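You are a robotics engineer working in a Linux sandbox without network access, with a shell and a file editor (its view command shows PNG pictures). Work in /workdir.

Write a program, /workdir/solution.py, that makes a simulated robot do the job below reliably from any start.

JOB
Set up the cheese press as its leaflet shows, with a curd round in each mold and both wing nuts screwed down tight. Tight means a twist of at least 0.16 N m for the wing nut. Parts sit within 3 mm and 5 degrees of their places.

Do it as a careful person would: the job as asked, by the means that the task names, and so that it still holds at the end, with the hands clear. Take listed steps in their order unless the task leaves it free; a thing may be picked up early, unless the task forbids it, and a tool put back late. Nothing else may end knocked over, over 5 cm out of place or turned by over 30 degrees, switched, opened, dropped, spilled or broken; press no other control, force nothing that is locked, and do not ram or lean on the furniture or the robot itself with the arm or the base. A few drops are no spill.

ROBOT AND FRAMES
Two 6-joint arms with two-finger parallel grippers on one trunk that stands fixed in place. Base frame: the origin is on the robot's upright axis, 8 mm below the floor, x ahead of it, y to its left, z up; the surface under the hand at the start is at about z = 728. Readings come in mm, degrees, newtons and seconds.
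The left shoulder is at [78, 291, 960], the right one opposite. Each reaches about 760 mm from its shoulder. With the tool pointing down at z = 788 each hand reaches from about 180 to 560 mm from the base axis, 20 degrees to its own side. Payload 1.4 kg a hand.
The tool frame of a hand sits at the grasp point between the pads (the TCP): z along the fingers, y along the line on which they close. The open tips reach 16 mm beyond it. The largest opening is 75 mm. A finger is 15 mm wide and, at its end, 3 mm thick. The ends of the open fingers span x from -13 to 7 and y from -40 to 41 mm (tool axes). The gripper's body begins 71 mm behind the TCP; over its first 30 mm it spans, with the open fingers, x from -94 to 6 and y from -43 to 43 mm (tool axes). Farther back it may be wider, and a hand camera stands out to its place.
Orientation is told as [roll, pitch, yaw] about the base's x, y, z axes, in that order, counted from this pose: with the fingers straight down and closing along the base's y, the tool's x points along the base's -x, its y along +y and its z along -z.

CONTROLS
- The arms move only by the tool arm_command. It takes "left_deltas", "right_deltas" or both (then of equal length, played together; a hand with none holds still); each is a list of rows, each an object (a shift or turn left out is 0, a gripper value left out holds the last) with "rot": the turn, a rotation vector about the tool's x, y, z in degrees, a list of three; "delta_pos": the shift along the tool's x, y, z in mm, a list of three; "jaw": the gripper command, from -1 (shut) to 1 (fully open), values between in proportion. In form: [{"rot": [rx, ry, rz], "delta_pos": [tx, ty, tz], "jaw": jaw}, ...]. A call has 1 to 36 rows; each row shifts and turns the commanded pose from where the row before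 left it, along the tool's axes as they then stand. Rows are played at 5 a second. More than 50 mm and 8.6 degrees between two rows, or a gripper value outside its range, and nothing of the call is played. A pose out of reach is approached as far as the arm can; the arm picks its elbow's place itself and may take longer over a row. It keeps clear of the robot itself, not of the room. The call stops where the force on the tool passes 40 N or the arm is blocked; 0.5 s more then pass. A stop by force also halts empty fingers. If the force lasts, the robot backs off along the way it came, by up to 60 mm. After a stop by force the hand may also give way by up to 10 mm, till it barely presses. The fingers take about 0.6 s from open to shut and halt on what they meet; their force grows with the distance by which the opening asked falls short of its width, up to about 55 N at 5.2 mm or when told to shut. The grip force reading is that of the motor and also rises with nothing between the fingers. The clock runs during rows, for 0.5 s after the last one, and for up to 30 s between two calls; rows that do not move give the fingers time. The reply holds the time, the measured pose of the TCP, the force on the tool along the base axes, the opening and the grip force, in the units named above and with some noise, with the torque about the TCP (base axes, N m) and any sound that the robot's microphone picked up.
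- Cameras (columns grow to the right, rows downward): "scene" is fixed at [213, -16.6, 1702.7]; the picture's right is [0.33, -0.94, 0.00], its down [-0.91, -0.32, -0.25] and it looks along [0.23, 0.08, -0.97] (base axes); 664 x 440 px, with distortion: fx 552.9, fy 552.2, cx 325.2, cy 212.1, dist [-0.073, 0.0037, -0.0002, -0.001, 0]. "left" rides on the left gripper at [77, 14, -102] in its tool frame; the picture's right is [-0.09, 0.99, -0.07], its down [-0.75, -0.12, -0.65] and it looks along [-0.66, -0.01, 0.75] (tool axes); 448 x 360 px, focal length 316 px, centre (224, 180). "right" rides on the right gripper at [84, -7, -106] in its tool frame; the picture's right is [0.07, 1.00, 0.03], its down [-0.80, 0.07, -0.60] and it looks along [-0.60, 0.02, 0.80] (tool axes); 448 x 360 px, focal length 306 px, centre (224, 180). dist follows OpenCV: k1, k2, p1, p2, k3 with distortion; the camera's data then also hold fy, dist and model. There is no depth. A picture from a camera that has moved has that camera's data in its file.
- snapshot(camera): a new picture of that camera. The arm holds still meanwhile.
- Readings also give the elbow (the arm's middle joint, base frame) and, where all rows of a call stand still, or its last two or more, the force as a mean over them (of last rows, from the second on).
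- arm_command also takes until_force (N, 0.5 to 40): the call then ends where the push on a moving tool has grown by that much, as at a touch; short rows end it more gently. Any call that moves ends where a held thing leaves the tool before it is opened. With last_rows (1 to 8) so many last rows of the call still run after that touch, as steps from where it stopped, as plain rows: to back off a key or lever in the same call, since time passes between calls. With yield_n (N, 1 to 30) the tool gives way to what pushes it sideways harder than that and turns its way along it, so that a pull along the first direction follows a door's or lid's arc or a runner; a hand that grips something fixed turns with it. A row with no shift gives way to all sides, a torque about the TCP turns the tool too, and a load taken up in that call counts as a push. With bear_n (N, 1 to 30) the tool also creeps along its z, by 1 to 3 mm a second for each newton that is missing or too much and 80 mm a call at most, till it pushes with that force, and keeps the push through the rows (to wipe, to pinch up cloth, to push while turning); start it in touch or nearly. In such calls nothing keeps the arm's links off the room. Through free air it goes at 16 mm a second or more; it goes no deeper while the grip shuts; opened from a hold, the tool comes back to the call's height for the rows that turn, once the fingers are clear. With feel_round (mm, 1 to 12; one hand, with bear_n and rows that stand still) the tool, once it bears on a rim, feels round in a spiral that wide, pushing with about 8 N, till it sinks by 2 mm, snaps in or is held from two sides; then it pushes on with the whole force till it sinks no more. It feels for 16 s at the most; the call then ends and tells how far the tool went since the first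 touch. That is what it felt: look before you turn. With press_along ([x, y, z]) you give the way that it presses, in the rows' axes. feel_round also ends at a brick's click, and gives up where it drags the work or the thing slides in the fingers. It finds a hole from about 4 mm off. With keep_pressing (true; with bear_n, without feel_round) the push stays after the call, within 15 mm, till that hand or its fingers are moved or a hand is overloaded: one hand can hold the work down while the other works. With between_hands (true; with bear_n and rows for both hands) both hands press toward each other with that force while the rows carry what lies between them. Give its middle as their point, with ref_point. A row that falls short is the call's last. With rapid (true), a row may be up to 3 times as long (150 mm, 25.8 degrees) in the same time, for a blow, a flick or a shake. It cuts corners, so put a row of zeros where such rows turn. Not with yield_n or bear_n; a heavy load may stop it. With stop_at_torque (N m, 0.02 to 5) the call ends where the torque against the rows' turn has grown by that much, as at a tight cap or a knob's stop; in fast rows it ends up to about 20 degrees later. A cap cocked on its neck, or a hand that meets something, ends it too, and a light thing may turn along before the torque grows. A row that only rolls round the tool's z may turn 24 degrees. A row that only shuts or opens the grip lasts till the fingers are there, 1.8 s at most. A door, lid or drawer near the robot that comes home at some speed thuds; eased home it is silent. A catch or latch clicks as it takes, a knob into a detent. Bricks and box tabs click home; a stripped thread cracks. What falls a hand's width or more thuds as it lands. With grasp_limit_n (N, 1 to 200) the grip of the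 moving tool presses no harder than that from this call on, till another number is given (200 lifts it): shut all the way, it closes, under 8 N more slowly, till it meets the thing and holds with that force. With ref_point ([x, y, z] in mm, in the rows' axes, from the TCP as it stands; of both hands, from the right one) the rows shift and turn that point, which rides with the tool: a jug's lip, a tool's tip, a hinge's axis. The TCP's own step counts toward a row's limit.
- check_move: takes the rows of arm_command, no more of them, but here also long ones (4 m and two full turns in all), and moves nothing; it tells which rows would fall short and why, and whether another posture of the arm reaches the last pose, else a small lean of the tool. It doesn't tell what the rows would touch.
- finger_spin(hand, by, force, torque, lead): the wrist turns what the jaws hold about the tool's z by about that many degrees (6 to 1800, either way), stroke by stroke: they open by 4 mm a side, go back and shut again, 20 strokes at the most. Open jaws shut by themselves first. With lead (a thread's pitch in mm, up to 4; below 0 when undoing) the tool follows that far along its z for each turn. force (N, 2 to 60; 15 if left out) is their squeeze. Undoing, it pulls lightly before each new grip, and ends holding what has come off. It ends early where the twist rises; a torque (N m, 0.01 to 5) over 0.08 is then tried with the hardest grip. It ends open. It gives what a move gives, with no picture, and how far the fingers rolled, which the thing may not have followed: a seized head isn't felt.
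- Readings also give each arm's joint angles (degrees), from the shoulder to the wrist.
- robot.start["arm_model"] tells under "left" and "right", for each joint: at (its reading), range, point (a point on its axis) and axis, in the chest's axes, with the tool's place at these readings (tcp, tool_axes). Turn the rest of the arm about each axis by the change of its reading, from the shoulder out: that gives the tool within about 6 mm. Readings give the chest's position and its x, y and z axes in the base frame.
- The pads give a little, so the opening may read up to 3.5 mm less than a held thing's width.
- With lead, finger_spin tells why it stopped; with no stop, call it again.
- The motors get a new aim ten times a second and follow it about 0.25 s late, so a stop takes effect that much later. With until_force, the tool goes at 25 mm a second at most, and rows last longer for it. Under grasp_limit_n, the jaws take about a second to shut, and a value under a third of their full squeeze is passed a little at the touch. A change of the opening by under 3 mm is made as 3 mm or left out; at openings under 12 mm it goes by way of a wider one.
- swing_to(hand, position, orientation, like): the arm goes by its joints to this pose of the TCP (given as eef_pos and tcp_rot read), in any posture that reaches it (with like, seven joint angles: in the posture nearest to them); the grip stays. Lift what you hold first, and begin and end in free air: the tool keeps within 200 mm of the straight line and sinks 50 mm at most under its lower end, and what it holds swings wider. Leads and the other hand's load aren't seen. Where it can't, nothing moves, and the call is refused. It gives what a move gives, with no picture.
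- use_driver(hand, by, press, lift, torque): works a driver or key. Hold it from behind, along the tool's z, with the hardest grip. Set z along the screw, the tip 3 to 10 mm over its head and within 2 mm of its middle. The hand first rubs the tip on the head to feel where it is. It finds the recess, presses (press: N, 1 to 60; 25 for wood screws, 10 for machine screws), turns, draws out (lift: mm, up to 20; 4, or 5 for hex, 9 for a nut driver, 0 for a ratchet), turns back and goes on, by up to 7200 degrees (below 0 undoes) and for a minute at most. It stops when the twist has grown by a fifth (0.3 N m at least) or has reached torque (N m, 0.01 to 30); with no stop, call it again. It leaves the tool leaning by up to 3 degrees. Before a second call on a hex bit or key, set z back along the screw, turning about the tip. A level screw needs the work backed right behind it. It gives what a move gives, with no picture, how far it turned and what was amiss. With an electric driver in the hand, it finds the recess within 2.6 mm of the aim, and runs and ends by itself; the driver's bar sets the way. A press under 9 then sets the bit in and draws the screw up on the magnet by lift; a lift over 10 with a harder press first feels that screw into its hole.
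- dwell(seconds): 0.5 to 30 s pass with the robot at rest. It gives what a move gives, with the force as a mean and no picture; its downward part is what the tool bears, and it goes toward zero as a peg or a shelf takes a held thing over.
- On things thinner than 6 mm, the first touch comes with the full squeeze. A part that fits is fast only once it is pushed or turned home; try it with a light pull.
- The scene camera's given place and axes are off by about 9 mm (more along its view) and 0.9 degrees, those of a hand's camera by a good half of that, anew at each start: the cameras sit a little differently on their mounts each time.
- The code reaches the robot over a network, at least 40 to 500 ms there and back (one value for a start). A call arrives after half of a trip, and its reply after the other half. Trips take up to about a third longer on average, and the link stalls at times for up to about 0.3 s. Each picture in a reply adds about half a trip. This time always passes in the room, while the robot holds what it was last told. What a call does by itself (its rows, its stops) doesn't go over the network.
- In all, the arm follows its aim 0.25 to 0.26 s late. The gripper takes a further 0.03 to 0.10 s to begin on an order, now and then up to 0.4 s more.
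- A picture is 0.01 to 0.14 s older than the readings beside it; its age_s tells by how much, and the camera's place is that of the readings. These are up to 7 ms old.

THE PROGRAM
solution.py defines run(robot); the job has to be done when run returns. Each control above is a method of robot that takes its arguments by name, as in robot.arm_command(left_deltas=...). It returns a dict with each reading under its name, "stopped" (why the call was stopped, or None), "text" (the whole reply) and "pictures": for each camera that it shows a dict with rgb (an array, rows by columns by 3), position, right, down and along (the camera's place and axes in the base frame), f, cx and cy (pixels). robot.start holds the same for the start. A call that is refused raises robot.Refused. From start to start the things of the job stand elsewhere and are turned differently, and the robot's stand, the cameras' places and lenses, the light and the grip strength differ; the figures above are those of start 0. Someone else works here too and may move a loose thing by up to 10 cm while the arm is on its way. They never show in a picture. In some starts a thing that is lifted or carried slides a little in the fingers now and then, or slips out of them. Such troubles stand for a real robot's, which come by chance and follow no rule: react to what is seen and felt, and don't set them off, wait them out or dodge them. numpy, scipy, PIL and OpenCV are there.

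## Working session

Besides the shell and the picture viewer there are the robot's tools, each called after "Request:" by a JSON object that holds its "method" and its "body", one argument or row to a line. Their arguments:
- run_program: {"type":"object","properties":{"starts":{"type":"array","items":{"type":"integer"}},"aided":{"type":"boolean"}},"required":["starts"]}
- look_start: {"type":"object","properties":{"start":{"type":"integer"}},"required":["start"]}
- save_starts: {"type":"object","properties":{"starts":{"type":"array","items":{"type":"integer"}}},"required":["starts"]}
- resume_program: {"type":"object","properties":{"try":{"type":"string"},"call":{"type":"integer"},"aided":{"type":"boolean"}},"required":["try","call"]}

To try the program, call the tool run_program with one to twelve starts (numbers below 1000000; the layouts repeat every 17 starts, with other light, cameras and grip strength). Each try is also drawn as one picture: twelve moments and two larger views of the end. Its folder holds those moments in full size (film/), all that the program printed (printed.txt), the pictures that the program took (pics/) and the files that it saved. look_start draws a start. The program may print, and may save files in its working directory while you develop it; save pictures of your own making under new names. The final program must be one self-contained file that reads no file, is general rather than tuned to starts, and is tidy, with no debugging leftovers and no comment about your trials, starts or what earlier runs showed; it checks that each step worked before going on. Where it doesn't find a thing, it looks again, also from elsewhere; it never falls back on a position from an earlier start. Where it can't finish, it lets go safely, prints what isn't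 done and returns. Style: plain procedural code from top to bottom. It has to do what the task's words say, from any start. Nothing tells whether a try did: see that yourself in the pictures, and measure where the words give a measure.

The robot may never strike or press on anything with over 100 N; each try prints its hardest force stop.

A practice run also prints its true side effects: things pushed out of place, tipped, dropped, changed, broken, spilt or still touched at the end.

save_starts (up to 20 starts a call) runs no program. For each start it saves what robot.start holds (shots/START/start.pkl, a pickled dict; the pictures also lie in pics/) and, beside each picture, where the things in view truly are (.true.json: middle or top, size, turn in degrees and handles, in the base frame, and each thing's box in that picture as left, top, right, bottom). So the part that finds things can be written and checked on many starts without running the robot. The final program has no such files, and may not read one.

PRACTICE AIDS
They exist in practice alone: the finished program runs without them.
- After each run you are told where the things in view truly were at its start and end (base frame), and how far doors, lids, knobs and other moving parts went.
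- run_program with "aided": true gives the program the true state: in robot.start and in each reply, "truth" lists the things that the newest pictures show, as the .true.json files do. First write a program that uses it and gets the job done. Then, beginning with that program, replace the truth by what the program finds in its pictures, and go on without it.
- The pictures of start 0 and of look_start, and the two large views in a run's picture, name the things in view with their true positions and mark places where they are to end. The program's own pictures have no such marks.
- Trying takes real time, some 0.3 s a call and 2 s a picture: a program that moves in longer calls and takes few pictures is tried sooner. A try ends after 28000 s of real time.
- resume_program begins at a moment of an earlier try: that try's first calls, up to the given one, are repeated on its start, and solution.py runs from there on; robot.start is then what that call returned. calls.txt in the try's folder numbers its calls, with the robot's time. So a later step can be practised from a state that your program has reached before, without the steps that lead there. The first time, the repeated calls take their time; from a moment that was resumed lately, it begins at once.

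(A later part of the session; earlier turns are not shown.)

```bash
cd /workdir; cat src/p3_shape.py src/p5_find.py
```

```text
# ---------------------------------------------------------------- the parts' shapes

def circle(radius, x=0.0):
    return dict(radius=radius, centre=np.array([x, 0.0]))


def polygon(corners):
    corners = np.array(corners, float)
    normals = unit(np.roll(corners, -1, 0) - corners) @ [[0, -1], [1, 0]]
    normals *= np.sign(dot(normals, corners - corners.mean(0)))[:, None]
    return dict(corners=corners, normals=normals, levels=dot(normals, corners))


def rectangle(length, width):
    return polygon(np.array([[1, 1], [-1, 1], [-1, -1], [1, -1]]) * [length / 2, width / 2])


def solid(section, low, high, holes=(), rotation=np.eye(3), creases=True):
    """A section with holes, drawn out from low to high along the z axis of rotation."""
    return dict(section=section, low=low, high=high, holes=holes, rotation=rotation, creases=creases)


def along_section(section, spacing):
    """Points round a section and the direction in which it runs at each."""
    if 'radius' in section:
        angle = np.linspace(0, 2 * np.pi, max(12, int(6.3 * section['radius'] / spacing)), endpoint=False)
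        out = np.c_[np.cos(angle), np.sin(angle)]
        return section['centre'] + out * section['radius'], out @ [[0, 1], [-1, 0]]
    places, ways = [], []
    for a, b in zip(section['corners'], np.roll(section['corners'], -1, 0)):
        count = max(1, round(norm(b - a) / spacing))
        places += [a + (b - a) * (k + 0.5) / count for k in range(count)]
        ways += [unit(b - a)] * count
    return np.array(places), np.array(ways)


def shape(spacing, *solids):
    """Edge samples (place, direction, radius of a cylinder's outline) and surface points of solids."""
    edges, skin = [], []
    for piece in solids:
        low, high, rotation = piece['low'], piece['high'], piece['rotation']
        count = max(1, round((high - low) / spacing))
        heights = low + (high - low) * (np.arange(count) + 0.5) / count
        section, rows = piece['section'], []
        for outline, z in itertools.product((section, *piece['holes']), (low, high)):
            rows += [(*place, z, *way, 0, 0) for place, way in zip(*along_section(outline, spacing))]
        if 'radius' in section:
            rows += [(*section['centre'], z, *Z, side * section['radius']) for z in heights for side in (1, -1)]
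        elif piece['creases']:
            rows += [(*corner, z, *Z, 0) for z in heights for corner in section['corners']]
        edges.append(np.array(rows) @ block_diag(rotation, rotation, 1).T)
        skin += [rotation @ [*place, z] for place in along_section(section, 9)[0]
                 for z in np.linspace(low, high, 2 + int((high - low) / 12))]
    skin = np.array(skin)
    middle = (skin.min(0) + skin.max(0)) / 2
    return dict(solids=solids, edges=np.vstack(edges), skin=skin, middle=middle,
                height=skin[:, 2].max(), reach=norm(skin - middle, axis=1).max() + 3)


ROD_X, ROD_RADIUS, ROD_TOP, BASE_TOP = 84.4, 3.3, 171.5, 25.0
SEAT_X, SEAT_TOP, PAN_FLOOR, PAN_RIM = 33.8, 7.0, 3.0, 14.5
WING = np.array([[5, 1.4], [11.2, 3], [20, 14.4], [18.3, 19.6], [12.2, 19.5], [6, 10.6]])
WING_SPAN, OVER_HUB = 40.0, 12.5
UPRIGHT_PLATE = np.array([X, Z, -Y]).T
SHAPES = {
    'board': shape(12, solid(rectangle(550, 338), -12, -1.2, creases=False)),
    'base': shape(7, solid(rectangle(210.2, 99), 0, BASE_TOP),
                  *[solid(circle(ROD_RADIUS, x), BASE_TOP, ROD_TOP) for x in (ROD_X, -ROD_X)]),
    'pan': shape(6, solid(rectangle(144, 75), 0, PAN_RIM, [rectangle(138.4, 69.4)], creases=False),
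                 solid(rectangle(138.4, 69.4), 1, PAN_FLOOR, creases=False),
                 *[solid(circle(radius, x), top - 0.4, top) for x in (SEAT_X, -SEAT_X)
                   for radius, top in ((24.6, PAN_FLOOR + 0.8), (23, SEAT_TOP))],
                 *[solid(circle(9.5, x), 0, 21.3, [circle(4.5, x)]) for x in (ROD_X, -ROD_X)]),
    'bar': shape(6, solid(rectangle(201.5, 30.6), 0, 17.4, [circle(4.5, x) for x in (ROD_X, -ROD_X)])),
    'curd': shape(5, solid(circle(23), 2.6, 33.8), solid(circle(20.4), 0, 36.4)),
    'mold': shape(5, solid(circle(27.8), 0, 57.6, [circle(25.6)])),
    'follower': shape(4, solid(circle(23.75), 0, 7.7), solid(circle(11), 7.7, 39.6)),
    'spring': shape(3, solid(circle(8.2), 0.4, 24.7, [circle(5.5)])),
    'washer': shape(3, solid(circle(12), 0, 8.7, [circle(4.6)])),
    'nut': shape(2.5, solid(circle(7.7), 0, 10.5, [circle(4.2)]),
                 *[solid(polygon(WING * [side, 1]), -1.7, 1.7, rotation=UPRIGHT_PLATE, creases=False)
                   for side in (1, -1)]),
}


def new_thing(kind, pose):
    return dict(kind=kind, pose=pose, size=np.full(3, WORLD['scale']), score=0.0, awkward=0)


def sized(thing):
    """The thing's pose with its scale, and with the squash that fingers give a soft thing."""
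    return thing['pose'] @ thing.get('squash', np.eye(4)) * np.r_[thing['size'], 1]


def middle(thing):
    return point(sized(thing), SHAPES[thing['kind']]['middle'])


def section_distance(section, places):
    if 'radius' in section:
        return norm(places - section['centre'], axis=-1) - section['radius']
    return (places @ section['normals'].T - section['levels']).max(-1)


def distance(thing, points):
    """How far each point is from the thing; below zero inside it."""
    local, least = carry(inv(sized(thing)), points), np.inf
    for piece in SHAPES[thing['kind']]['solids']:
        p = local @ piece['rotation']
        flat = section_distance(piece['section'], p[..., :2])
        for hole in piece['holes']:
            flat = np.maximum(flat, -section_distance(hole, p[..., :2]))
        tall = np.maximum(piece['low'] - p[..., 2], p[..., 2] - piece['high'])
        least = np.minimum(least, np.where((flat > 0) & (tall > 0), np.hypot(flat, tall), np.maximum(flat, tall)))
    return least


def section_span(section, start, way):
    """Where lines enter and leave a section, in multiples of way."""
    if 'radius' in section:
        start = start - section['centre']
        a, b = dot(way, way) + 1e-12, dot(start, way)
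        half = np.sqrt(np.maximum(b * b - a * (dot(start, start) - section['radius'] ** 2), 0))
        return (-b - half) / a, (-b + half) / a
    rate = way @ section['normals'].T + 1e-12
    meet = (section['levels'] - start @ section['normals'].T) / rate
    return np.where(rate < 0, meet, -1e6).max(-1), np.where(rate > 0, meet, 1e6).min(-1)


def hides(thing, points, eyes):
    """Whether the thing stands between each point and its eye."""
    back = inv(sized(thing))
    start = carry(back, points)
    way = carry(back, eyes) - start
    length, inside = norm(way, axis=-1), 0
    for piece in SHAPES[thing['kind']]['solids']:
        p, w = start @ piece['rotation'], way / length[..., None] @ piece['rotation'] + 1e-12
        a, b = (piece['low'] - p[..., 2]) / w[..., 2], (piece['high'] - p[..., 2]) / w[..., 2]
        first, last = np.maximum(np.minimum(a, b), 0), np.minimum(np.maximum(a, b), length)
        for section in (piece['section'], *piece['holes']):
            enter, leave = section_span(section, p[..., :2], w[..., :2])
            through = np.maximum(np.minimum(leave, last) - np.maximum(enter, first), 0)
            inside = inside + (through if section is piece['section'] else -through)
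    return inside > 0.6


# ---------------------------------------------------------------- fitting shapes to pictures

# How many pixels far a fit looks for edges, round by round.
WIDE, NEAR, CLOSE = (12, 9, 6, 4, 3, 3, 2, 2), (8, 6, 4, 3, 3, 2, 2), (5, 4, 3, 3, 2, 2)


def visible_edges(thing, views, others):
    """The thing's edge samples that show: view number, place and direction in the thing's frame."""
    pose, edges = sized(thing), SHAPES[thing['kind']]['edges']
    eyes = np.array([view['pose'][:3, 3] for view in views])
    to_eye = carry(inv(pose), eyes)[:, None] - edges[:, :3]
    sideways = cross(edges[:, 3:6], to_eye)
    lean = np.minimum(abs(edges[:, 6:]) / (norm(sideways, axis=-1, keepdims=True) + 1e-9), 1)
    local = edges[:, :3] + (unit(sideways) * edges[:, 6:] * np.sqrt(1 - lean ** 2)
                            + unit(cross(sideways, edges[:, 3:6])) * abs(edges[:, 6:]) * lean)
    points = carry(pose, local)
    shown = np.array([sample(view['free'], project(view, p[None])[0])[0] > 0.9 for view, p in zip(views, points)])
    number, index = np.nonzero(shown & (lean[..., 0] < 0.8) & (norm(sideways, axis=-1) > 0.1 * norm(to_eye, axis=-1)))
    keep = ~hides(thing, points[number, index], eyes[number])
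    centre = middle(thing)
    for other in others:
        away = middle(other) - centre
        aside = norm(cross(unit(eyes - centre), away), axis=1).min()
        if other is not thing and aside < SHAPES[thing['kind']]['reach'] + SHAPES[other['kind']]['reach']:
            keep &= ~hides(other, points[number, index], eyes[number])
    return number[keep], local[number[keep], index[keep]], edges[index[keep], 3:6]


def find_edges(views, number, points, ways, reach):
    """Looks to both sides of each edge sample for an edge in its picture.

    Gives how many pixels off the edge lies, how clear it is (0 to 1), and the pixels per mm
    by which a shift of the sample moves it toward that side.
    """
    poses = np.array([view['pose'] for view in views])[number]
    focal = np.array([view['f'] for view in views])[number, None]
    local = np.einsum('ni,nij->nj', points - poses[:, :3, 3], poses[:, :3, :3])
    depth = np.maximum(local[:, 2:], 1)
    plane = cross(local, np.einsum('ni,nij->nj', ways, poses[:, :3, :3]))
    plane /= norm(plane[:, :2], axis=1, keepdims=True) + 1e-9
    normal = plane[:, :2]
    steps = np.arange(-np.ceil(reach) - 1, np.ceil(reach) + 2)
    pixels = (local[:, :2] / depth * focal)[:, None] + steps[:, None] * normal[:, None]
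    field = np.zeros(pixels.shape, np.float32)
    for k in np.unique(number):
        at = pixels[number == k] + views[k]['centre']
        field[number == k] = sample(views[k]['edges'], at) * sample(views[k]['free'], at)[..., None]
    response = dot(field, np.c_[normal[:, 0] ** 2 - normal[:, 1] ** 2, 2 * normal[:, 0] * normal[:, 1]][:, None])
    before, here, after = response[:, :-2], np.maximum(response[:, 1:-1], 0), response[:, 2:]
    clear = here ** 2 / (here ** 2 + 1) * here ** 2 / (dot(field, field)[:, 1:-1] + 1e-9)
    clear *= (here > before) & (here >= after)
    best = np.arange(len(points)), (clear * np.exp(-(steps[1:-1] / reach) ** 2)).argmax(1)
    bend = np.maximum(2 * here[best] - before[best] - after[best], 1e-6)
    offset = steps[1:-1][best[1]] + np.clip((after[best] - before[best]) / (2 * bend), -0.5, 0.5)
    return offset, clear[best], np.einsum('nij,nj->ni', poses[:, :3, :3], plane) * focal / depth


def freedom(shift, rise, lean, spin, grow=1e-5):
    """How far a fit may move a thing: a covariance of its shift, turn and three scales."""
    return block_diag(np.diag(np.square([shift, shift, rise, lean, lean, spin])),
                      grow ** 2 * np.ones((3, 3)) + 1e-10 * np.eye(3))


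def fit(things, freedoms, views, reaches, slack=1.0, others=()):
    """Moves the things till their edges lie on those of the pictures, and scores them.

    Each camera may be off by slack mm (one number, or one for each view). A thing's entry
    'rides' names an earlier thing that it is fixed to.
    """
    count = 9 * len(things)
    slack, eyes = np.ones(len(views)) * slack, np.array([view['pose'][:3, 3] for view in views])
    prior = block_diag(*map(inv, freedoms), np.diag(np.repeat(np.c_[slack, np.minimum(slack, 1) / 4], 3) ** -2.0))
    state = np.zeros(len(prior))
    lead = [next((j for j, t in enumerate(things) if t is thing.get('rides')), k) for k, thing in enumerate(things)]
    for round_number, reach in enumerate((*reaches, 2)):
        if round_number % 3 == 0 or round_number == len(reaches):
            samples = [visible_edges(thing, views, [*things, *others]) for thing in things]
        slopes, offsets, clears = [], [], []
        pivots = [middle(things[k]) for k in lead]
        for thing, k, pivot, (number, local, ways) in zip(things, lead, pivots, samples):
            pose = sized(thing)
            points = carry(pose, local)
            shift, rotation = state[count:].reshape(-1, 2, 3)[number].transpose(1, 0, 2)
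            seen = points + shift + np.radians(cross(rotation, points - eyes[number]))
            offset, clear, pull = find_edges(views, number, seen, ways @ pose[:3, :3].T, reach)
            slope = np.zeros((len(points), len(state)))
            slope[:, 9 * k:9 * k + 9] = np.c_[pull, np.radians(cross(points - pivot, pull)), pull @ pose[:3, :3] * local]
            slope[np.arange(len(points))[:, None], count + 6 * number[:, None] + np.arange(6)] = \
                np.c_[pull, np.radians(cross(points - eyes[number], pull))]
            slopes.append(slope), offsets.append(offset), clears.append(clear)
            support = clear * np.exp(-(offset / np.maximum(1.2, 0.8 * norm(pull, axis=1))) ** 2)
            thing['shown'] = np.bincount(number, minlength=len(views))
            thing['scores'] = np.bincount(number, support, len(views)) / (thing['shown'] + 2)
            thing['score'] = support.sum() / (len(support) + 10)
        if round_number == len(reaches):
            for view, (shift, rotation) in zip(views, state[count:].reshape(-1, 2, 3)):
                view['fitted'] = frame(view['pose'][:3, 3] - shift, turn(-rotation) @ view['pose'][:3, :3])
            return
        slope, offset, clear = np.vstack(slopes), np.concatenate(offsets), np.concatenate(clears)
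        step = np.zeros(len(state))
        for tolerance in (reach, reach / 2, reach / 3):
            weighted = slope.T * clear / (1 + ((offset - slope @ step) / tolerance) ** 2) ** 2 / (1 + tolerance ** 2)
            step = np.linalg.solve(weighted @ slope + prior, weighted @ offset - prior @ state)
        state += step
        for thing, k, pivot in zip(things, lead, pivots):
            shift, rotation, grow = step[9 * k:9 * k + 9].reshape(3, 3)
            thing['pose'] = frame(pivot + shift, turn(rotation)) @ frame(-pivot) @ thing['pose']
            thing['size'] = thing['size'] * (1 + grow)


# ---------------------------------------------------------------- finding the board and the parts

CELL = 3.0
PLAN = np.dstack(np.meshgrid(np.arange(120, 820, CELL), np.arange(-480, 480, CELL), indexing='ij'))
TABLE_HEIGHT = 728
# Turns logarithms of red, green and blue into brightness, redness and yellowness.
TONE = np.array([[1 / 3, 1, 0], [1 / 3, -1, 1], [1 / 3, 0, -1]], np.float32)


def at_height(places, height):
    return np.concatenate([places[..., :2], (np.zeros(places.shape[:-1]) + height)[..., None]], -1)


def tones_at(views, points):
    """What colour each view shows at an array (rows, columns) of points; NaN where it shows none."""
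    tones = []
    for view in views:
        pixels = project(view, points)[0]
        tones.append(np.where(sample(view['free'], pixels)[..., None] > 0.9,
                              sample(view['colour'], pixels) @ TONE - ARMS[view['hand']]['cast'], np.nan))
    return np.array(tones)


def share(flags, tones):
    """In what share of the views that show a place the flag is set."""
    return flags.sum(0) / (np.isfinite(tones[..., 0]).sum(0) + 0.5)


def board_guess(views, height):
    tones = tones_at(views, at_height(PLAN, height))
    centre = (abs(PLAN - [450, 0]) < [130, 200]).all(-1)
    usual = np.zeros((len(views), 1, 1, 3))
    for hand in HANDS:
        own = np.array([view['hand'] == hand for view in views])
        seen = tones[own][:, centre].reshape(-1, 3)
        usual[own] = np.median(seen[seen[:, 1] < np.nanmedian(seen[:, 1])], 0)
    like = share(norm((tones - usual) * [0.3, 1, 1], axis=-1) < 0.15, tones) > 0.4
    labels, _ = ndimage.label(ndimage.binary_opening(like, iterations=2))
    cells = PLAN[labels == 1 + np.bincount(labels.ravel())[1:].argmax()]
    place, sides, angle = cv2.minAreaRect(cells.astype(np.float32))
    board = new_thing('board', frame([*place, height], turn(Z * (angle + 90 * (sides[1] > sides[0])))))
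    board['size'] = np.array([(max(sides) + CELL) / 550, (min(sides) + CELL) / 338, 1])
    return board


def find_board(views):
    """Fits the work board and turns the frame of reference so that the board lies level."""
    loose = np.diag(np.square([20, 20, 20, 2, 2, 3, 0.05, 0.05, 0.01]))
    boards = [board_guess(views, TABLE_HEIGHT + rise) for rise in (-15, -5, 5, 15, 25)]
    for board in boards:
        fit([board], [loose], views, (9, 7, 6, 5, 4, 3, 3, 2, 2), 0.5)
    board = WORLD['board'] = max(boards, key=lambda thing: thing['score'])
    place = board['pose'][:3, 3]
    WORLD['level'] = frame(place, turn(np.degrees(cross(board['pose'][:3, 2], Z)))) @ frame(-place)
    board['pose'] = WORLD['level'] @ board['pose']
    for view in views:
        locate_camera(view)
    top = at_height(PLAN, place[2])
    for hand in HANDS:
        tones = tones_at([view for view in views if view['hand'] == hand], top)
        ARMS[hand]['cast'] = np.nanmedian(tones[:, off_board(PLAN) < 0], (0, 1))


BOARD_THICKNESS = 12.0
COUNTS = {'base': 1, 'pan': 1, 'bar': 1, 'curd': 2, 'mold': 2, 'follower': 2, 'spring': 2, 'washer': 2, 'nut': 2}
# Each kind's tone against the board's, and how far it may differ from that.
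TONES = {'base': ([-.2, .62, .7], [.6, .1, .28]), 'pan': ([.5, .25, .11], [.25, .06, .07]),
         'bar': ([-.2, .58, .57], [.6, .1, .2]), 'curd': ([0, .4, .77], [.7, .09, .2]),
         'mold': ([-.1, .25, .16], [.45, .06, .07]), 'follower': ([-.6, .62, .62], [.7, .1, .18]),
         'spring': ([-.8, -.25, -.45], [.6, .17, .15]), 'washer': ([-.95, .27, .06], [.35, .08, .07]),
         'nut': ([-.3, .26, .08], [.8, .08, .1])}
# The ways in which a kind can rest: its rotation, and after what turn about the upright it looks the same.
STANDING, LYING = (np.eye(3), 1), (turn(X * 90), 180)
RESTS = {'base': [(np.eye(3), 180)], 'pan': [(np.eye(3), 180)], 'bar': [(np.eye(3), 180), LYING],
         'curd': [STANDING, LYING], 'mold': [STANDING, LYING], 'spring': [STANDING, LYING],
         'follower': [STANDING, (turn(X * 112), 360)], 'washer': [STANDING],
         'nut': [(np.eye(3), 180), *[(turn(X * 90) @ turn(Z * roll), 360) for roll in (18, -18)]]}


def off_board(places):
    """How far places lie outside the board's outline; below zero on the board."""
    board = WORLD['board']
    local = (places[..., :2] - board['pose'][:2, 3]) @ board['pose'][:2, :2]
    return (abs(local) - board['size'][:2] * [275, 169]).max(-1)


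def ground(places):
    return WORLD['board']['pose'][2, 3] - BOARD_THICKNESS * (off_board(places) > 0)


def likeness(kind, tones):
    usual, spread = TONES[kind]
    return np.nan_to_num(1 / (1 + (norm((tones - usual) / spread, axis=-1) / 2.3) ** 6))


def best_views(views, place, count):
    """The nearest views that show a place and its surroundings."""
    around = place + 20 * np.array([[X, -X, Y, -Y, 0 * X]])
    worth = np.array([sample(view['free'], project(view, around)[0]).mean() ** 2 / norm(view['pose'][:3, 3] - place)
                      for view in views])
    return [views[k] for k in np.argsort(-worth)[:count] if worth[k] > 0]


def edge_maps(view):
    """For eight directions: how clearly an edge of that direction runs near each pixel."""
    if 'bins' not in view:
        field = view['edges'] * view['free'][..., None]
        maps = []
        for angle in np.arange(8) * np.pi / 4:
            here = np.maximum(field @ np.float32([np.cos(angle), np.sin(angle)]), 0) ** 2
            clear = here / (here + 2) * here / (dot(field, field) + 1e-9)
            maps.append(cv2.GaussianBlur(cv2.dilate(clear, np.ones((3, 3))), (0, 0), 1.0))
        view['bins'] = np.array(maps) - 0.7 * cv2.GaussianBlur(np.mean(maps, 0), (0, 0), 8)
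        view['bins'] = np.where(view['free'] > 0, view['bins'], 0.15).astype(np.float16)
    return view['bins']


def match_shifts(thing, shifts, views):
    """How well the thing's edges meet those of the pictures at each of many shifts."""
    number, local, ways = visible_edges(thing, views, ())
    pose, total, count = sized(thing), np.zeros(len(shifts)), 10
    for k, view in enumerate(views):
        own = np.flatnonzero(number == k)
        own = own[::len(own) // 40 + 1]
        rotation, maps = view['pose'][:3, :3], edge_maps(view)
        points = (carry(pose, local[own]) - view['pose'][:3, 3]) @ rotation
        normal = cross(points, ways[own] @ pose[:3, :3].T @ rotation)
        direction = np.round(np.arctan2(normal[:, 1], normal[:, 0]) * 8 / np.pi).astype(int) % 8
        x, y, z = (points.T[:, :, None] + (shifts @ rotation).T[:, None]).astype(np.float32)
        column = (x / z * view['f'] + view['centre'][0] + 0.5).astype(int).clip(0, maps.shape[2] - 1)
        row = (y / z * view['f'] + view['centre'][1] + 0.5).astype(int).clip(0, maps.shape[1] - 1)
        total += maps[direction[:, None], row, column].sum(0, np.float32)
        count += len(own)
    return total / count


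def resting(kind, rotation, place):
    """A thing so turned, with its middle over a place and its lowest point at that place's height."""
    thing = new_thing(kind, frame(rotation=rotation))
    lowest = carry(sized(thing), SHAPES[kind]['skin'])[:, 2].min()
    thing['pose'][:3, 3] = place - [*middle(thing)[:2], lowest]
    return thing


def guesses(kind, cells, views):
    """For each way of resting, the best of some neighbouring cells to put such a thing on."""
    centre = cells.mean(0)
    outward = unit(np.array([*(off_board(centre + np.eye(2)) - off_board(centre)), 0]))
    on_edge = abs(off_board(cells)) < 0.6 * SHAPES[kind]['reach']
    found = []
    for (rotation, period), lean in itertools.product(RESTS[kind], (0, 14, 27)):
        places = at_height(cells, ground(cells))
        if lean:
            places = at_height(cells[on_edge], WORLD['board']['pose'][2, 3] - BOARD_THICKNESS)
        if not len(places) or (lean and period > 1):
            continue
        for spin in np.arange(0, period, min(360 / SHAPES[kind]['reach'], 18)):
            thing = resting(kind, turn(cross(Z, outward) * lean) @ turn(Z * spin) @ rotation, places.mean(0))
            scores = match_shifts(thing, places - places.mean(0), views)
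            thing['pose'][:3, 3] += places[scores.argmax()] - places.mean(0)
            thing['score'] = scores.max()
            found.append(thing)
    return sorted(found, key=lambda thing: -thing['score'])[:3]


def coloured_right(thing, views):
    """In what share of the pictures the thing's inside has the colour of its kind."""
    skin = SHAPES[thing['kind']]['skin']
    inside = SHAPES[thing['kind']]['middle'] * 0.3 + skin * 0.7
    tones = tones_at(views, carry(sized(thing), inside)[None]).reshape(-1, 3)
    return share(likeness(thing['kind'], tones), tones)


def overlap(thing, others):
    skin = carry(sized(thing), SHAPES[thing['kind']]['skin'])
    return any(norm(middle(other) - middle(thing)) < 12 or (distance(other, skin) < 0).mean() > 0.12 for other in others)


def bare_ground(views):
    """The cells of the plan in which some pictures show the plain board or table."""
    points = at_height(PLAN, ground(PLAN))
    tones = tones_at(views, points)
    beside = off_board(PLAN)
    table = np.nanmedian(tones[:, (beside > 8) & (beside < 30)], (0, 1))
    plain = norm((tones - (beside > 0)[..., None] * table) * [0.22, 1, 1], axis=-1) < 0.14
    for k, view in enumerate(views):
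        busy = cv2.dilate(norm(view['edges'], axis=2), np.ones((5, 5)))
        plain[k] &= sample(busy, project(view, points)[0]) < 1.5
    return share(plain, tones)


def detect(kind, views, area, others):
    """The things of a kind that the views show in an area of the plan, the likeliest first."""
    height = {'nut': 7, 'follower': 12}.get(kind, min(SHAPES[kind]['middle'][2], 22))
    points = at_height(PLAN, ground(PLAN) + height)
    tones = tones_at(views, points)
    blur = {'base': 22, 'pan': 16, 'bar': 7, 'curd': 7, 'mold': 8, 'follower': 6}.get(kind, 2)
    likely = area & (ndimage.gaussian_filter(share(likeness(kind, tones), tones), blur / CELL)
                     > (0.35 if blur == 2 else 0.55))
    for other in others:
        likely[likely] = distance(other, points[likely]) > 3
    cells, rough = PLAN[likely], []
    tiles = np.unique(cells // 60, axis=0, return_inverse=True)[1].ravel()
    for tile in np.unique(tiles):
        near = best_views(views, points[likely][tiles == tile].mean(0), 6)
        rough += guesses(kind, cells[tiles == tile], near) if near else []
    rough = sorted(rough, key=lambda thing: -thing['score'])[:20]
    for thing in rough:
        near = best_views(views, middle(thing), 10)
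        thing['rough'] = thing['score']
        fit([thing], [freedom(6, 3, 8, 10, WORLD['doubt'])], near, CLOSE, others=others)
        thing['colour'] = coloured_right(thing, near)
        thing['worth'] = (thing['score'] + thing['rough']) / 2 * min(1, 0.4 + thing['colour'])
        thing['views'] = near[:6]
    found = []
    for thing in sorted(rough, key=lambda thing: -thing['worth']):
        if not overlap(thing, [*others, *found]):
            found.append(thing)
    return found
```

```bash
cd /workdir; for s in 105 106; do echo == $s; grep -E "STEP|take|direct|spot|goal|MISHAP|moved|review|closed" runs/026_start$s/log.txt | cut -c1-200 | head -70; done
```

```text
== 105
[54 115s] STEP 1 base
[54 115s] spot [345.0 15.0 730.7] ['pan']
[54 115s] take pan [331.5 30.2 742.1] tilt 0 left 66 -9.6 [0.01 0.00 -1.00] 
[61 127s] closed pan 2.00 2.94
[64 130s] spots pan left -3 [420.0 264.0] tipped 0
[75 146s] moved pan [-1.7 0.0 -0.0] [-0.22 0.08 0.40] [0.64 0.00] [300 0]
[75 146s] take spring [182.2 -23.8 727.1] tilt 91 left 679 -35.7 [-0.37 0.12 -0.92] AWKWARD
[81 176s] MISHAP no free way for the left arm
[136 265s] STEP 2 base
[136 265s] spot [345.0 15.0 730.7] []
[136 265s] take spring [182.1 -24.0 727.1] tilt 92 left 694 -48.1 [-0.40 -0.08 -0.91] AWKWARD
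[144 307s] closed spring 15.10 16.65
[147 310s] spots spring left -7 [408.3 -192.1] tipped 16
[158 329s] moved spring [0.7 -3.4 -0.3] [-0.16 0.04 -0.00] [0.62 0.70] [54 10]
[158 329s] direct -4.2
[158 329s] take base [505.7 44.9 814.9] tilt 0 left 364 -4.2 [0.16 0.07 -0.98] 
[164 339s] closed base 6.70 6.46
[167 342s] goal left -1.9 [345.0 15.0 730.7]
[180 363s] moved base [-0.53 0.53 0.49] [0.09 0.04 -0.26] [0.74 0.65] [119 241]
[180 363s] STEP 3 ('pan', 0)
[180 363s] direct -13.7
[180 363s] take pan [416.3 264.0 741.1] tilt 1 left 30 -13.7 [0.18 0.02 -0.98] 
[187 375s] closed pan 2.00 2.94
[190 378s] goal left -2.0 [344.5 15.5 757.6]
[221 423s] STEP 4 ('curd', 33.8)
[221 423s] direct -5.3
[221 423s] take curd [278.0 252.8 749.1] tilt 1 left 11 -5.3 [-0.01 0.01 -1.00] 
[228 437s] closed curd 39.80 45.04
[231 440s] goal left -1.6 [346.2 47.7 765.6]
[253 469s] STEP 5 ('curd', -33.8)
[253 469s] direct -5.9
[253 469s] take curd [400.2 189.4 748.7] tilt 0 left 11 -5.9 [0.00 0.00 -1.00] 
[260 484s] closed curd 39.80 45.04
[263 487s] goal left -2.2 [346.7 -17.6 765.6]
[301 528s] STEP 6 ('mold', 33.8)
[301 528s] direct -8.9
[301 528s] take mold [556.1 217.4 751.1] tilt 16 left 6 -8.9 [0.54 -0.22 -0.81] 
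[310 545s] closed mold 54.00 54.54
[313 548s] goal left -2.3 [346.3 47.2 761.0]
[342 584s] STEP 7 ('mold', -33.8)
[342 584s] direct -4.0
[342 584s] take mold [525.4 -191.8 758.5] tilt 1 right 11 -4.0 [-0.02 0.02 -1.00] 
[351 604s] closed mold 53.80 54.54
[354 607s] goal right -1.8 [345.7 -17.8 761.3]
[404 664s] STEP 8 ('follower', 33.8)
[404 664s] direct -7.6
[404 664s] take follower [185.3 -111.6 745.5] tilt 15 left 14 -7.6 [-0.26 0.04 -0.97] 
[411 690s] MISHAP no free way for the left arm
[466 781s] review [-0.8 0.8 -1.4] 0.72
[476 807s] STEP 9 ('follower', 33.8)
[476 807s] direct -7.0
[476 807s] take follower [185.2 -111.6 745.5] tilt 15 left 13 -7.0 [-0.09 0.03 -1.00] 
[482 849s] MISHAP no free way for the left arm
== 106
[54 133s] STEP 1 base
[54 133s] spot [336.0 15.0 720.2] ['pan', 'bar', 'spring', 'spring', 'washer']
[54 133s] take pan [406.7 103.7 731.0] tilt 1 left 66 -8.8 [0.01 0.02 -1.00] 
[61 148s] closed pan 2.00 2.92
[64 151s] spots pan left -2 [396.0 228.0] tipped 0
[76 169s] moved pan [1.4 0.4 -0.3] [0.52 -0.37 0.07] [0.64 0.00] [331 0]
[76 169s] take bar [303.2 83.1 728.9] tilt 1 right 31 -3.7 [0.02 0.00 -1.00] 
[84 189s] closed bar 29.00 29.80
[87 192s] spots bar right -2 [468.0 -132.0] tipped 0
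[99 213s] moved bar [-0.69 0.26 0.06] [-0.07 0.43 -0.02] [0.86 0.00] [70 0]
[99 213s] take spring [355.3 56.4 732.3] tilt 1 left 11 -7.2 [0.01 -0.01 -1.00] 
[106 231s] closed spring 15.20 16.55
[109 234s] spots spring left -2 [480.0 264.0] tipped 0
[121 263s] moved spring [-2.4 2.2 -0.2] [0.23 -0.39 -0.00] [0.65 0.00] [54 0]
[121 263s] take spring [341.3 -39.8 732.6] tilt 2 left 11 -7.4 [0.02 -0.02 -1.00] 
[129 283s] closed spring 15.20 16.55
[132 287s] spots spring left -2 [444.0 288.0] tipped 0
[144 308s] moved spring [-0.6 4.0 -0.2] [-0.14 -0.40 -0.01] [0.76 0.00] [55 0]
[144 308s] take washer [354.2 -97.6 724.1] tilt 2 left 10 -4.8 [-0.03 -0.02 -1.00] 
[152 324s] closed washer 20.90 23.37
[155 328s] spots washer left -2 [504.0 312.0] tipped 0
[166 348s] moved washer [-4.3 0.6 -0.3] [0.05 -0.18 0.00] [0.60 0.00] [60 0]
[166 348s] direct -4.1
[166 348s] take base [561.6 111.7 804.3] tilt 0 left 363 -4.1 [0.35 -0.03 -0.94] 
[174 363s] closed base 6.60 6.43
[177 366s] goal left -1.8 [336.0 15.0 720.2]
[190 395s] moved base [0.5 2.3 0.5] [-0.2 -0.1 -1.2] [0.68 0.54] [90 193]
[190 395s] STEP 2 ('pan', 0)
[190 395s] direct -14.2
[190 395s] take pan [397.3 228.3 730.3] tilt 1 left 93 -14.2 [0.09 -0.14 -0.99] 
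[199 417s] closed pan 2.00 2.92
[202 420s] goal left -2.0 [336.5 17.4 747.0]
[297 566s] STEP 3 ('curd', 33.8)
[297 566s] direct -5.3
[297 566s] take curd [449.9 338.7 739.0] tilt 3 left 11 -5.3 [0.03 0.05 -1.00] 
[304 583s] closed curd 39.80 44.80
[307 586s] goal left -1.6 [342.9 49.0 753.5]
[325 619s] STEP 4 ('curd', -33.8)
[325 619s] direct -5.3
[325 619s] take curd [418.5 -71.8 739.5] tilt 2 right 11 -5.3 [0.03 0.01 -1.00] 
[334 640s] closed curd 39.80 44.80
[337 644s] goal right -1.7 [330.0 -16.0 752.9]
[355 672s] STEP 5 ('mold', 33.8)
[355 672s] direct -7.8
[355 672s] take mold [609.3 288.7 746.1] tilt 7 left 13 -7.8 [0.09 0.21 -0.97] 
[364 703s] MISHAP a mold is not where it was
[415 806s] review [0.10 -0.06 -0.55] 0.60
[425 838s] STEP 6 ('mold', 33.8)
[425 838s] direct -5.6
[425 838s] take mold [606.9 288.2 747.0] tilt 2 left 9 -5.6 [0.35 -0.01 -0.94] 
[433 884s] MISHAP a mold is not where it was
[481 982s] MISHAP the right arm was stopped: out of reach
[481 982s] STEP 7 ('mold', 33.8)
[481 982s] direct -5.6
[481 982s] take mold [606.9 288.2 747.0] tilt 2 left 9 -5.6 [0.35 -0.01 -0.94] 
[486 993s] MISHAP the left arm does not reach
```

```bash
cd /workdir/dev; cat lib.py ck.py x5.py rec.py logf.py; cat dry.py; cat alldry.sh; cat t23.py
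```

```text
import glob,os,pickle,time,sys
os.environ.setdefault('OPENBLAS_NUM_THREADS','1')
for _f in sorted(glob.glob('/workdir/src/p*.py')): exec(compile(open(_f).read(),_f,'exec'))
np.set_printoptions(precision=2,suppress=True,linewidth=200)
WORLD['level']=np.eye(4)
def oldlog(run,n):
    L=[e for e in pickle.load(open(f'/workdir/runs/{run}_start{n}/log.pkl','rb')) if e['h']!='scene']
    s=pickle.load(open(f'/workdir/shots/{n}/start.pkl','rb'))
    for h in HANDS: ARMS[h]=dict(calibration=CALIBRATION.copy(),mount=inv(forward(h,read_angles(s,h)))@camera_pose(s['pictures'][h]))
    V=[]
    for e in L:
        q=read_angles(e['r'],e['h']); v=make_view(e['h'],e['pic'],q,np.tanh((e['q']-q)/.2),e['r'][e['h']+'_grip_width']); v['tag']=e.get('tag','cal'); v['e']=e; V.append(v)
    return V
def grid(ims,cols,name='/workdir/dev/v.png',gamma=.8):
    ims=list(ims)
    while len(ims)%cols: ims.append(ims[0]*0)
    im=np.vstack([np.hstack(ims[i:i+cols]) for i in range(0,len(ims),cols)])
    cv2.imwrite(name,(255*(np.clip(im,0,255)/255.)**gamma).astype(np.uint8)[...,::-1])
NAMES={'press base':'base','drip pan':'pan','pressure bar':'bar','curd round':'curd','cheese mold':'mold','wooden follower':'follower','blue spring':'spring','thick washer':'washer','wing nut':'nut'}
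def overlay(v,things,size=300,pad=1.15,others=(),c=None,r=None,dots=True):
    c=middle(things[0]) if c is None else c; px,d=project(v,c); r=(r or SHAPES[things[0]['kind']]['reach']*pad)*v['f']/d; k=size/2/r
    M=np.array([[k,0,size/2-k*px[0]],[0,k,size/2-k*px[1]]]); im=cv2.warpAffine(v['rgb'],M,(size,size),flags=cv2.INTER_CUBIC)
    for t in things if dots else []:
        n,l,w=visible_edges(t,[v],[*things,*others])
        for p in project(v,carry(sized(t),l))[0]*k+M[:,2]: cv2.circle(im,(int(p[0]*16),int(p[1]*16)),12,(255,0,0),-1,cv2.LINE_AA,4)
    return im
def seen(t,V,n):
    c=middle(t); sk=carry(sized(t),SHAPES[t['kind']]['skin'])
    return sorted(V,key=lambda v:-sample(v['free'],project(v,sk[None])[0]).mean()**3/norm(v['pose'][:3,3]-c))[:n]
class End(BaseException): pass
class Replay:
    class Refused(Exception): pass
    def __init__(s,d,stop=None):
        d=sorted(glob.glob(f'/workdir/runs/*{d}'))[-1]; s.dir=d
        s.start,s.log=pickle.load(open(d+'/rec.pkl','rb')); s.i=0; s.stop=stop or len(s.log); s.clock=0; s.truth=s.start.get('truth')
        s.pics=[f for f in sorted(glob.glob(d+'/pics/*.png'),key=lambda f:int(os.path.basename(f).split('_')[0])) if not os.path.basename(f).startswith('000')]; s.k=0
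    def __getattr__(s,name):
        def call(**k):
            if s.i>=s.stop: raise End()
            n,a,o=s.log[s.i]
            if n!=name or a.get('camera')!=k.get('camera'): print('DIVERGED at',s.i,n,name); raise End()
            s.i+=1
            if isinstance(o,str): raise s.Refused(o)
            o=dict(o); o['pictures']={c:dict(p) for c,p in o['pictures'].items()}
            for c,p in o['pictures'].items(): p['rgb']=cv2.imread(s.pics[s.k])[...,::-1].copy(); s.k+=1
            s.clock=o.get('clock',s.clock); s.last=o; s.truth=o.get('truth') or s.truth
            return o
        return call
def alltruth(R,upto=52):
    out=[]
    for n,a,o in R.log[:upto][::-1]:
        for t in (o.get('truth') or []) if n=='snapshot' else []:
            if 'centre' in t and not any(u['name']==t['name'] and norm(np.subtract(u['centre'],t['centre']))<20 for u in out): out.append(t)
    return out
def save_state(name,V):
    pickle.dump(([{k:x for k,x in v.items() if k not in('looks','colour','edges','bins')} for v in V],ARMS,{k:x for k,x in WORLD.items() if k!='robot'}),open(f'/workdir/dev/cache/{name}.pkl','wb'))
def load_state(name):
    ARMS.clear()
    V,A,W=pickle.load(open(f'/workdir/dev/cache/{name}.pkl','rb')); ARMS.update(A); WORLD.update(W)
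    for a in ARMS.values(): a.setdefault('ahead',[]); a.setdefault('load',0)
    for v in V: v.setdefault('other',(frame([0,0,3000]),75)); prepare_view(v)
    return V
exec(open('/workdir/dev/logf.py').read())
exec(open('/workdir/dev/ck.py').read())
def ck(run,name): restore(None,sorted(glob.glob(f'/workdir/runs/*{run}'))[-1]+f'/ck{name}.pkl'); return WORLD['things']
def shown(run):
    S=pickle.load(open(sorted(glob.glob(f'/workdir/runs/*{run}'))[-1]+'/shown.pkl','rb')); return S
def revive(v):
    v['rgb']=cv2.imdecode(v['jpg'],1); v['free']=gripper_free(v); v['edges']=edge_field(v['rgb'],v['free']); v['colour']=np.log(cv2.GaussianBlur(v['rgb'].astype(np.float32),(0,0),1.0)+10); return v
def topview(title='',k=.45):
    im=np.zeros(PLAN.shape[:2]+(3,),np.uint8)+90; im[off_board(PLAN)<0]=(60,110,130); im[WORLD['clutter']>0]=(60,40,40); im[PLAN[...,0]<170]//=2
    im=cv2.resize(im[::-1,::-1],None,fx=CELL*k,fy=CELL*k,interpolation=cv2.INTER_NEAREST); H,W=im.shape[:2]
    C=dict(base=(170,110,50),pan=(240,240,240),bar=(220,150,120),curd=(240,220,60),mold=(200,200,200),follower=(130,70,20),spring=(30,30,255),washer=(0,0,0),nut=(255,0,255))
    for t in WORLD['things']:
        p=(carry(sized(t),SHAPES[t['kind']]['skin'])[:,:2]-PLAN[0,0])*k
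        cv2.fillConvexPoly(im,cv2.convexHull(np.c_[W-p[:,1],H-p[:,0]].astype(np.int32)),C[t['kind']])
    cv2.putText(im,str(title),(4,16),0,.5,(255,255,0),1); return im
import pickle as _pk
def _allviews():
    return {id(v):v for t in WORLD['things'] for v in t.get('views',[])}.values()
def checkpoint(name):
    R=WORLD['robot']
    if 'i' in R.__dict__: return
    keep=[(v,{k:v.pop(k) for k in ('looks','colour','edges','bins') if k in v}) for v in _allviews()]
    WORLD['calls']=WORLD.get('calls0',0)+len(R.log)
    _pk.dump((ARMS,{k:x for k,x in WORLD.items() if k!='robot'}),open(f'ck{name}.pkl','wb'))
    for v,d in keep: v.update(d)
    log(f'ck{name}={WORLD["calls"]}')
def restore(robot,path):
    A,W=_pk.load(open(path,'rb')); ARMS.update(A); WORLD.update(W,robot=robot,calls0=W.get('calls',142 if 'next' in W and W['next']==1 else 52))
    for v in _allviews(): 'angles' in v and prepare_view(v)
    for a in ARMS.values(): a.setdefault('ahead',[]); a.setdefault('load',0)
    WORLD.setdefault('to_clutter',ndimage.distance_transform_edt(WORLD['clutter']<25)*CELL)
    WORLD.setdefault('base',None); WORLD.setdefault('chance',np.random.default_rng(0))
def startup(robot):
    begin(robot); V=survey(); calibrate(V)
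    for v in V: prepare_view(v)
    find_board(V); take_stock(V); note(robot.last if 'left_eef_pos' in robot.last else robot.start)
    log('stock %.3f'%WORLD['scale'],' '.join(t['kind'][:3]+str(int(100*t['worth'])) for t in WORLD['things']))
def tr(kind,near=None):
    names={'nut':'wing nut','base':'press base','washer':'thick washer','bar':'pressure bar'}
    T=[t for t in WORLD['robot'].truth if t['name']==names[kind]]
    if near is not None: T=sorted(T,key=lambda t:norm(t['centre']-near))[:1]
    return [(*map(int,t['centre']),int(t['yaw']),t['tilt'],{k:x for k,x in t.items() if k not in('name','centre','yaw','tilt','size','foot_top_z')}) for t in T]
_NAMES={'press base':'base','drip pan':'pan','pressure bar':'bar','curd round':'curd','cheese mold':'mold','wooden follower':'follower','blue spring':'spring','thick washer':'washer','wing nut':'nut'}
def run(robot):
    if RESUME: restore(robot,RESUME)
    else:
        begin(robot); first_look(); WORLD['step']=0
        log('stock %.3f'%WORLD['scale'],' '.join(t['kind'][:3]+str(int(100*t['worth'])) for t in WORLD['things'])); checkpoint(0)
    mishaps=0
    while undone() and mishaps<MISHAPS and WORLD['step']<UPTO:
        log('STEP',WORLD['step']+1,undone()[0] if WORLD['base'] else 'base')
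        if not succeeds(next_step):
            mishaps+=1; print('at step',WORLD['step']+1,undone()[0])
            if mishaps<MISHAPS: succeeds(recover)
        WORLD['step']+=1; checkpoint(WORLD['step'])
    if WORLD['step']<UPTO: clear_hands()
    print('undone',len(undone()),undone()[:1])
import pickle as _pk, time as _time, traceback as _tb
np.set_printoptions(precision=2,suppress=True,linewidth=200)
class Rec:
    def __init__(s,r):
        s.r=r; s.start=r.start; s.Refused=r.Refused; s.log=[]; s.clock=0; s.truth=r.start.get('truth'); s.wait=0
    def __getattr__(s,name):
        def call(**k):
            t=_time.time()
            try: out=getattr(s.r,name)(**k)
            except s.r.Refused as e:
                s.log.append((name,k,str(e))); print('REFUSED',name,e); raise
            s.wait+=_time.time()-t
            o=dict(out); o['pictures']={c:{a:b for a,b in p.items() if a!='rgb'} for c,p in out.get('pictures',{}).items()}
            s.log.append((name,k,o)); s.clock=out.get('clock',s.clock); s.last=out; s.truth=out.get('truth') or s.truth
            extra=[l for l in out['text'].split('\n') if not l.startswith(('left_','right_','chest','clock','truth'))]
            extra=' | '.join(extra)
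            if name not in('snapshot','check_move') and (out['stopped'] or any(w in extra for w in ('reach','leant','sound','heard','felt','feel','roll'))): print('   [%d %.0fs]'%(len(s.log),s.clock),name,extra[:400])
            return out
        return call
_run=run
def run(robot):
    R=Rec(robot); t=_time.time()
    try: _run(R)
    except Exception: _tb.print_exc(file=__import__('sys').stdout)
    finally:
        _pk.dump((robot.start,R.log),open('rec.pkl','wb')); _pk.dump(SHOWN,open('shown.pkl','wb')); print('real %.0f s, robot %.0f s'%(_time.time()-t,R.wait))
SHOWN=[]
def log(*a,show=None):
    R=WORLD.get('robot'); i=R.__dict__.get('i',len(R.log)) if R else 0
    line=' '.join(['[%d %.0fs]'%(i,R.clock if R else 0)]+[('['+' '.join(('%.1f' if abs(x).max()>1 and x.dtype.kind=='f' else '%.2f' if x.dtype.kind=='f' else '%d')%y for y in x.ravel())+']') if isinstance(x,np.ndarray) else '%.2f'%x if isinstance(x,float) else str(x) for x in a])
    if R and 'i' not in R.__dict__: open('log.txt','a').write(line+'\n')
    elif not WORLD.get('quiet'): print(line,flush=True)
    if show and R: SHOWN.append((i,a[0],[dict({k:v[k] for k in('f','centre','hand','tool','width','other')},pose=v.get('fitted',v['pose']),jpg=cv2.imencode('.jpg',v['rgb'],[1,97])[1]) for v in show[0]],[{k:x for k,x in t.items() if k not in('views','rides')} for t in show[1]]))
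# dry run of the planning with a perfect arm: dry.py dN | run:ck
from lib import *
import warnings,traceback; warnings.simplefilter('ignore')
import lib
G=lib.__dict__; ROWS=[0]; EXPECT={}
class Rb:
    class Refused(Exception): pass
def _send(hand,commands,**o):
    a=ARMS[hand]; ROWS[0]+=len(commands)+4; assert np.isfinite(commands).all(),'nan'
    for r in rows_through(hand,commands): assert norm(r['delta_pos'])<50 and norm(r['rot'])<8.6,r
    a['command']=a['angles']=commands[-1]; a['friction']=np.zeros(6); a['sag']=np.zeros(6); a['load']=0
    a['width']=a['opening'] or EXPECT.get(hand,40*WORLD['scale'])
    a['posture']=true_angles(hand,a['angles'],a['way']); a['tool']=tool_at(hand,a['posture'])
    if a['held']: a['held']['pose']=a['tool']@a['hold']
    n=[t for t in WORLD['things'] if 'twists' in t and not t.get('tight')]
    a['torque']=Z*(.1+(max(0,NUT_SEAT-n[0]['height'])*3.5 if n else 0))
def _look(hand):
    a=ARMS[hand]; p=a['tool']@mount(hand); return dict(pose=p,fitted=p,hand=hand)
def _fit(things,fr,views,*a,**k):
    for t in things:
        t.update(score=.9,scores=np.ones(len(views)),shown=np.ones(len(views),int))
        if t['kind']=='nut' and WORLD['base'] and abs(in_press(t['pose'][:3,3])[2]-ROD_TOP+7)<1 and 'height' not in t: t['pose']=shifted(t['pose'],3*Z)
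    for v in views: v['fitted']=v['pose']
_close=close_on
def _close_on(h,t,w): EXPECT[h]=w; r=_close(h,t,w); ARMS[h]['load']=0; return r
_sd=screw_down
def _screw(n,x): EXPECT.clear(); _sd(n,x)
def _log(*a,show=None):
    if a[0]=='take' and (VERB or a[1]=='nut' or a[-1] or float(a[6])<-14): print('  ',*a[1:],flush=True)
    if a[0] in('spots',) or VERB and a[0] in('goal','direct'): print('  ',*a)
_tv=travel
def _travel(h,g,rest=2): WORLD['lastgoal']=g; _tv(h,g,rest)
G.update(travel=_travel,send=_send,look=_look,fit=_fit,close_on=_close_on,screw_down=_screw,log=_log,coloured_right=lambda *a:1)
VERB='v' in sys.argv
for n in [a for a in sys.argv[1:] if a!='v']:
    WORLD.clear(); WORLD['level']=np.eye(4)
    if ':' in n: ck(*n.split(':'))
    else: restore(None,f'/workdir/dev/cache/p{n}.pkl')
    WORLD['robot']=Rb; print(n); t0=time.time(); ROWS[0]=0
    for h in HANDS: ARMS[h]['opening']=75; _send(h,ARMS[h]['angles'][None]) if 0 else ARMS[h].update(command=ARMS[h]['angles'])
    try:
        for _ in range(20):
            if undone(): next_step()
            if _==0: cv2.imwrite(f'/tmp/top{n}.png',topview(n)[...,::-1])
        clear_hands()
    except RuntimeError as e: print('   FAIL',undone()[0],e,[f.name for f in traceback.extract_tb(e.__traceback__)][2:])
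    if undone(): pickle.dump((ARMS,{k:x for k,x in WORLD.items() if k!='robot'}),open(f'cache/pf{n}.pkl','wb'))
    print('   cpu %.0f s, motion %.0f s, undone %d'%(time.time()-t0,ROWS[0]/5,len(undone())),flush=True)
(python dry.py 102 103 104 105 106 107 108 109 > /tmp/a.txt 2>&1 &  python dry.py 110 111 112 113 114 115 116 117 118 > /tmp/b.txt 2>&1; wait); cat /tmp/a.txt /tmp/b.txt | cut -c1-150 | sed -E 's/([0-9])\.[0-9]+/\1/g; s/ +/ /g; s/\[ ?-?0[^]]*\]//; s/tipped 0//' | awk '/^1[0-9][0-9]$/{printf "\n"} {printf "%s |",$0}'
from lib import *
import warnings; warnings.simplefilter('ignore')
restore(None,f'/workdir/dev/cache/pf{sys.argv[1]}.pkl'); h=sys.argv[2]; a=ARMS[h]; g=WORLD['lastgoal']
print(a['posture'],a['tool'][:3,3],g,tool_at(h,g)[:3,3],ARMS[OTHER[h]]['posture'],WORLD['base']['pose'][:3,3])
print(clearance(h,np.linspace(a['posture'],g,20),30,lying_about()))
```

```bash
cd /workdir; awk -F'[][ ]' '($2>=75 && $2<=147) || ($2>=404 && $2<=482)' runs/026_start105/log.txt | grep -v "^\[[0-9]* [0-9]*s\] ck" | cut -c1-220; echo; awk -F'[][ ]' '($2>=355 && $2<=486)' runs/026_start106/log.txt | cut -c1-220; cat runs/026_start105/printed.txt runs/026_start106/printed.txt | cut -c1-420
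```

```text
[75 146s] moved pan [-1.7 0.0 -0.0] [-0.22 0.08 0.40] [0.64 0.00] [300 0]
[75 146s] take spring [182.2 -23.8 727.1] tilt 91 left 679 -35.7 [-0.37 0.12 -0.92] AWKWARD
[77 162s] still spring [-0.47 -0.35 -0.13] [0.53 0.61 0.51 0.57 0.46 0.00 0.11] 51
[81 176s] MISHAP no free way for the left arm
[136 265s] STEP 2 base
[136 265s] spot [345.0 15.0 730.7] []
[136 265s] take spring [182.1 -24.0 727.1] tilt 92 left 694 -48.1 [-0.40 -0.08 -0.91] AWKWARD
[138 299s] still spring [1.4 -0.0 0.2] [0.51 0.49 0.53 0.55 0.66 0.60 0.68] 50
[140 301s] still spring [1.2 -0.7 0.3] [0.48 0.52 0.53 0.63 0.60 0.70 0.35] 51
[143 305s] at [0.1 0.9 -3.5]
[144 307s] closed spring 15.10 16.65
[147 310s] grip spring [5.0 -2.7 -0.8] [2.7 -1.7 -2.5] [0.52] [45]
[147 310s] spots spring left -7 [408.3 -192.1] tipped 16
[404 664s] SET mold -33.80 [1.2 0.1 -1.6] 0.84 0.59 [0.70 0.54] [82 82]
[404 664s] STEP 8 ('follower', 33.8)
[404 664s] direct -7.6
[404 664s] take follower [185.3 -111.6 745.5] tilt 15 left 14 -7.6 [-0.26 0.04 -0.97] 
[407 673s] still follower [0.10 -0.30 -0.15] [0.69 0.62 0.66 0.68 0.71 0.68 0.16] 54
[411 690s] MISHAP no free way for the left arm
[466 781s] review [-0.8 0.8 -1.4] 0.72
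[476 807s] SET follower 33.80 [-0.36 0.60 0.82] 0.95 0.15 [0.09 0.18 0.13 0.23] [52 51 46 45]
[476 807s] SET mold 33.80 [0.7 -0.5 -1.2] 0.49 0.64 [0.65 0.62 0.65 0.66] [65 91 91 82]
[476 807s] SET mold -33.80 [0.0 -0.1 -1.2] 0.53 0.63 [0.58 0.68 0.64 0.63] [82 91 91 65]
[476 807s] STEP 9 ('follower', 33.8)
[476 807s] direct -7.0
[476 807s] take follower [185.2 -111.6 745.5] tilt 15 left 13 -7.0 [-0.09 0.03 -1.00] 
[478 832s] still follower [0.05 -0.05 -0.20] [0.44 0.71 0.74 0.69 0.69 0.73 0.02] 82
[482 849s] MISHAP no free way for the left arm

[355 672s] SET curd -33.80 [-1.2 0.6 -0.4] 0.77 0.50 [0.62 0.39] [79 54]
[355 672s] ck4=355
[355 672s] STEP 5 ('mold', 33.8)
[355 672s] direct -7.8
[355 672s] take mold [609.3 288.7 746.1] tilt 7 left 13 -7.8 [0.09 0.21 -0.97] 
[358 681s] still mold [0.59 -0.80 -0.72] [0.36 0.51 0.45 0.41 0.46 0.50 0.13] 96
[364 703s] MISHAP a mold is not where it was
[415 806s] review [0.10 -0.06 -0.55] 0.60
[425 838s] SET mold 33.80 [2.0 -5.5 2.0] 2.81 0.14 [0.11 0.13 0.20 0.13] [87 96 97 93]
[425 838s] SET curd 33.80 [-0.62 0.35 0.17] 1.02 0.54 [0.46 0.58 0.52 0.62] [67 67 76 64]
[425 838s] SET curd -33.80 [-1.6 1.1 0.3] 0.86 0.60 [0.48 0.61 0.60 0.69] [61 80 81 80]
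[425 838s] ck5=425
[425 838s] STEP 6 ('mold', 33.8)
[425 838s] direct -5.6
[425 838s] take mold [606.9 288.2 747.0] tilt 2 left 9 -5.6 [0.35 -0.01 -0.94] 
[427 867s] still mold [1.5 -2.8 0.3] [0.38 0.42 0.55 0.43 0.40 0.51 0.29] 106
[433 884s] MISHAP a mold is not where it was
[481 982s] MISHAP the right arm was stopped: out of reach
[481 982s] ck6=481
[481 982s] STEP 7 ('mold', 33.8)
[481 982s] direct -5.6
[481 982s] take mold [606.9 288.2 747.0] tilt 2 left 9 -5.6 [0.35 -0.01 -0.94] 
[484 990s] still mold [1.8 -2.3 0.6] [0.40 0.42 0.56 0.43 0.41 0.50 0.38] 107
[486 993s] still mold [0.2 -2.3 0.6] [0.37 0.51 0.39 0.42 0.54 0.39 0.32] 107
[486 993s] MISHAP the left arm does not reach
[486 993s] ck7=486
Mishap: no free way for the left arm.
at step 1 ('pan', 0)
Mishap: no free way for the left arm.
at step 8 ('follower', 33.8)
Mishap: no free way for the left arm.
at step 9 ('follower', 33.8)
undone 9 [('follower', 33.8)]
real 1076 s, robot 871 s
Mishap: a mold is not where it was.
at step 5 ('mold', 33.8)
Mishap: a mold is not where it was.
at step 6 ('mold', 33.8)
   [480 981s] arm_command right hand out of reach, approached as far as the arm can: row 8 (row 8: joint 4 at its end (1 is at the shoulder); short by 6.0 mm and 3.0 degrees) | right joints allow a turn about the tool's z of: [110.0, -130.0]
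Mishap: the right arm was stopped: out of reach.
Mishap: the left arm does not reach.
at step 7 ('mold', 33.8)
undone 11 [('mold', 33.8)]
real 1259 s, robot 1098 s
```

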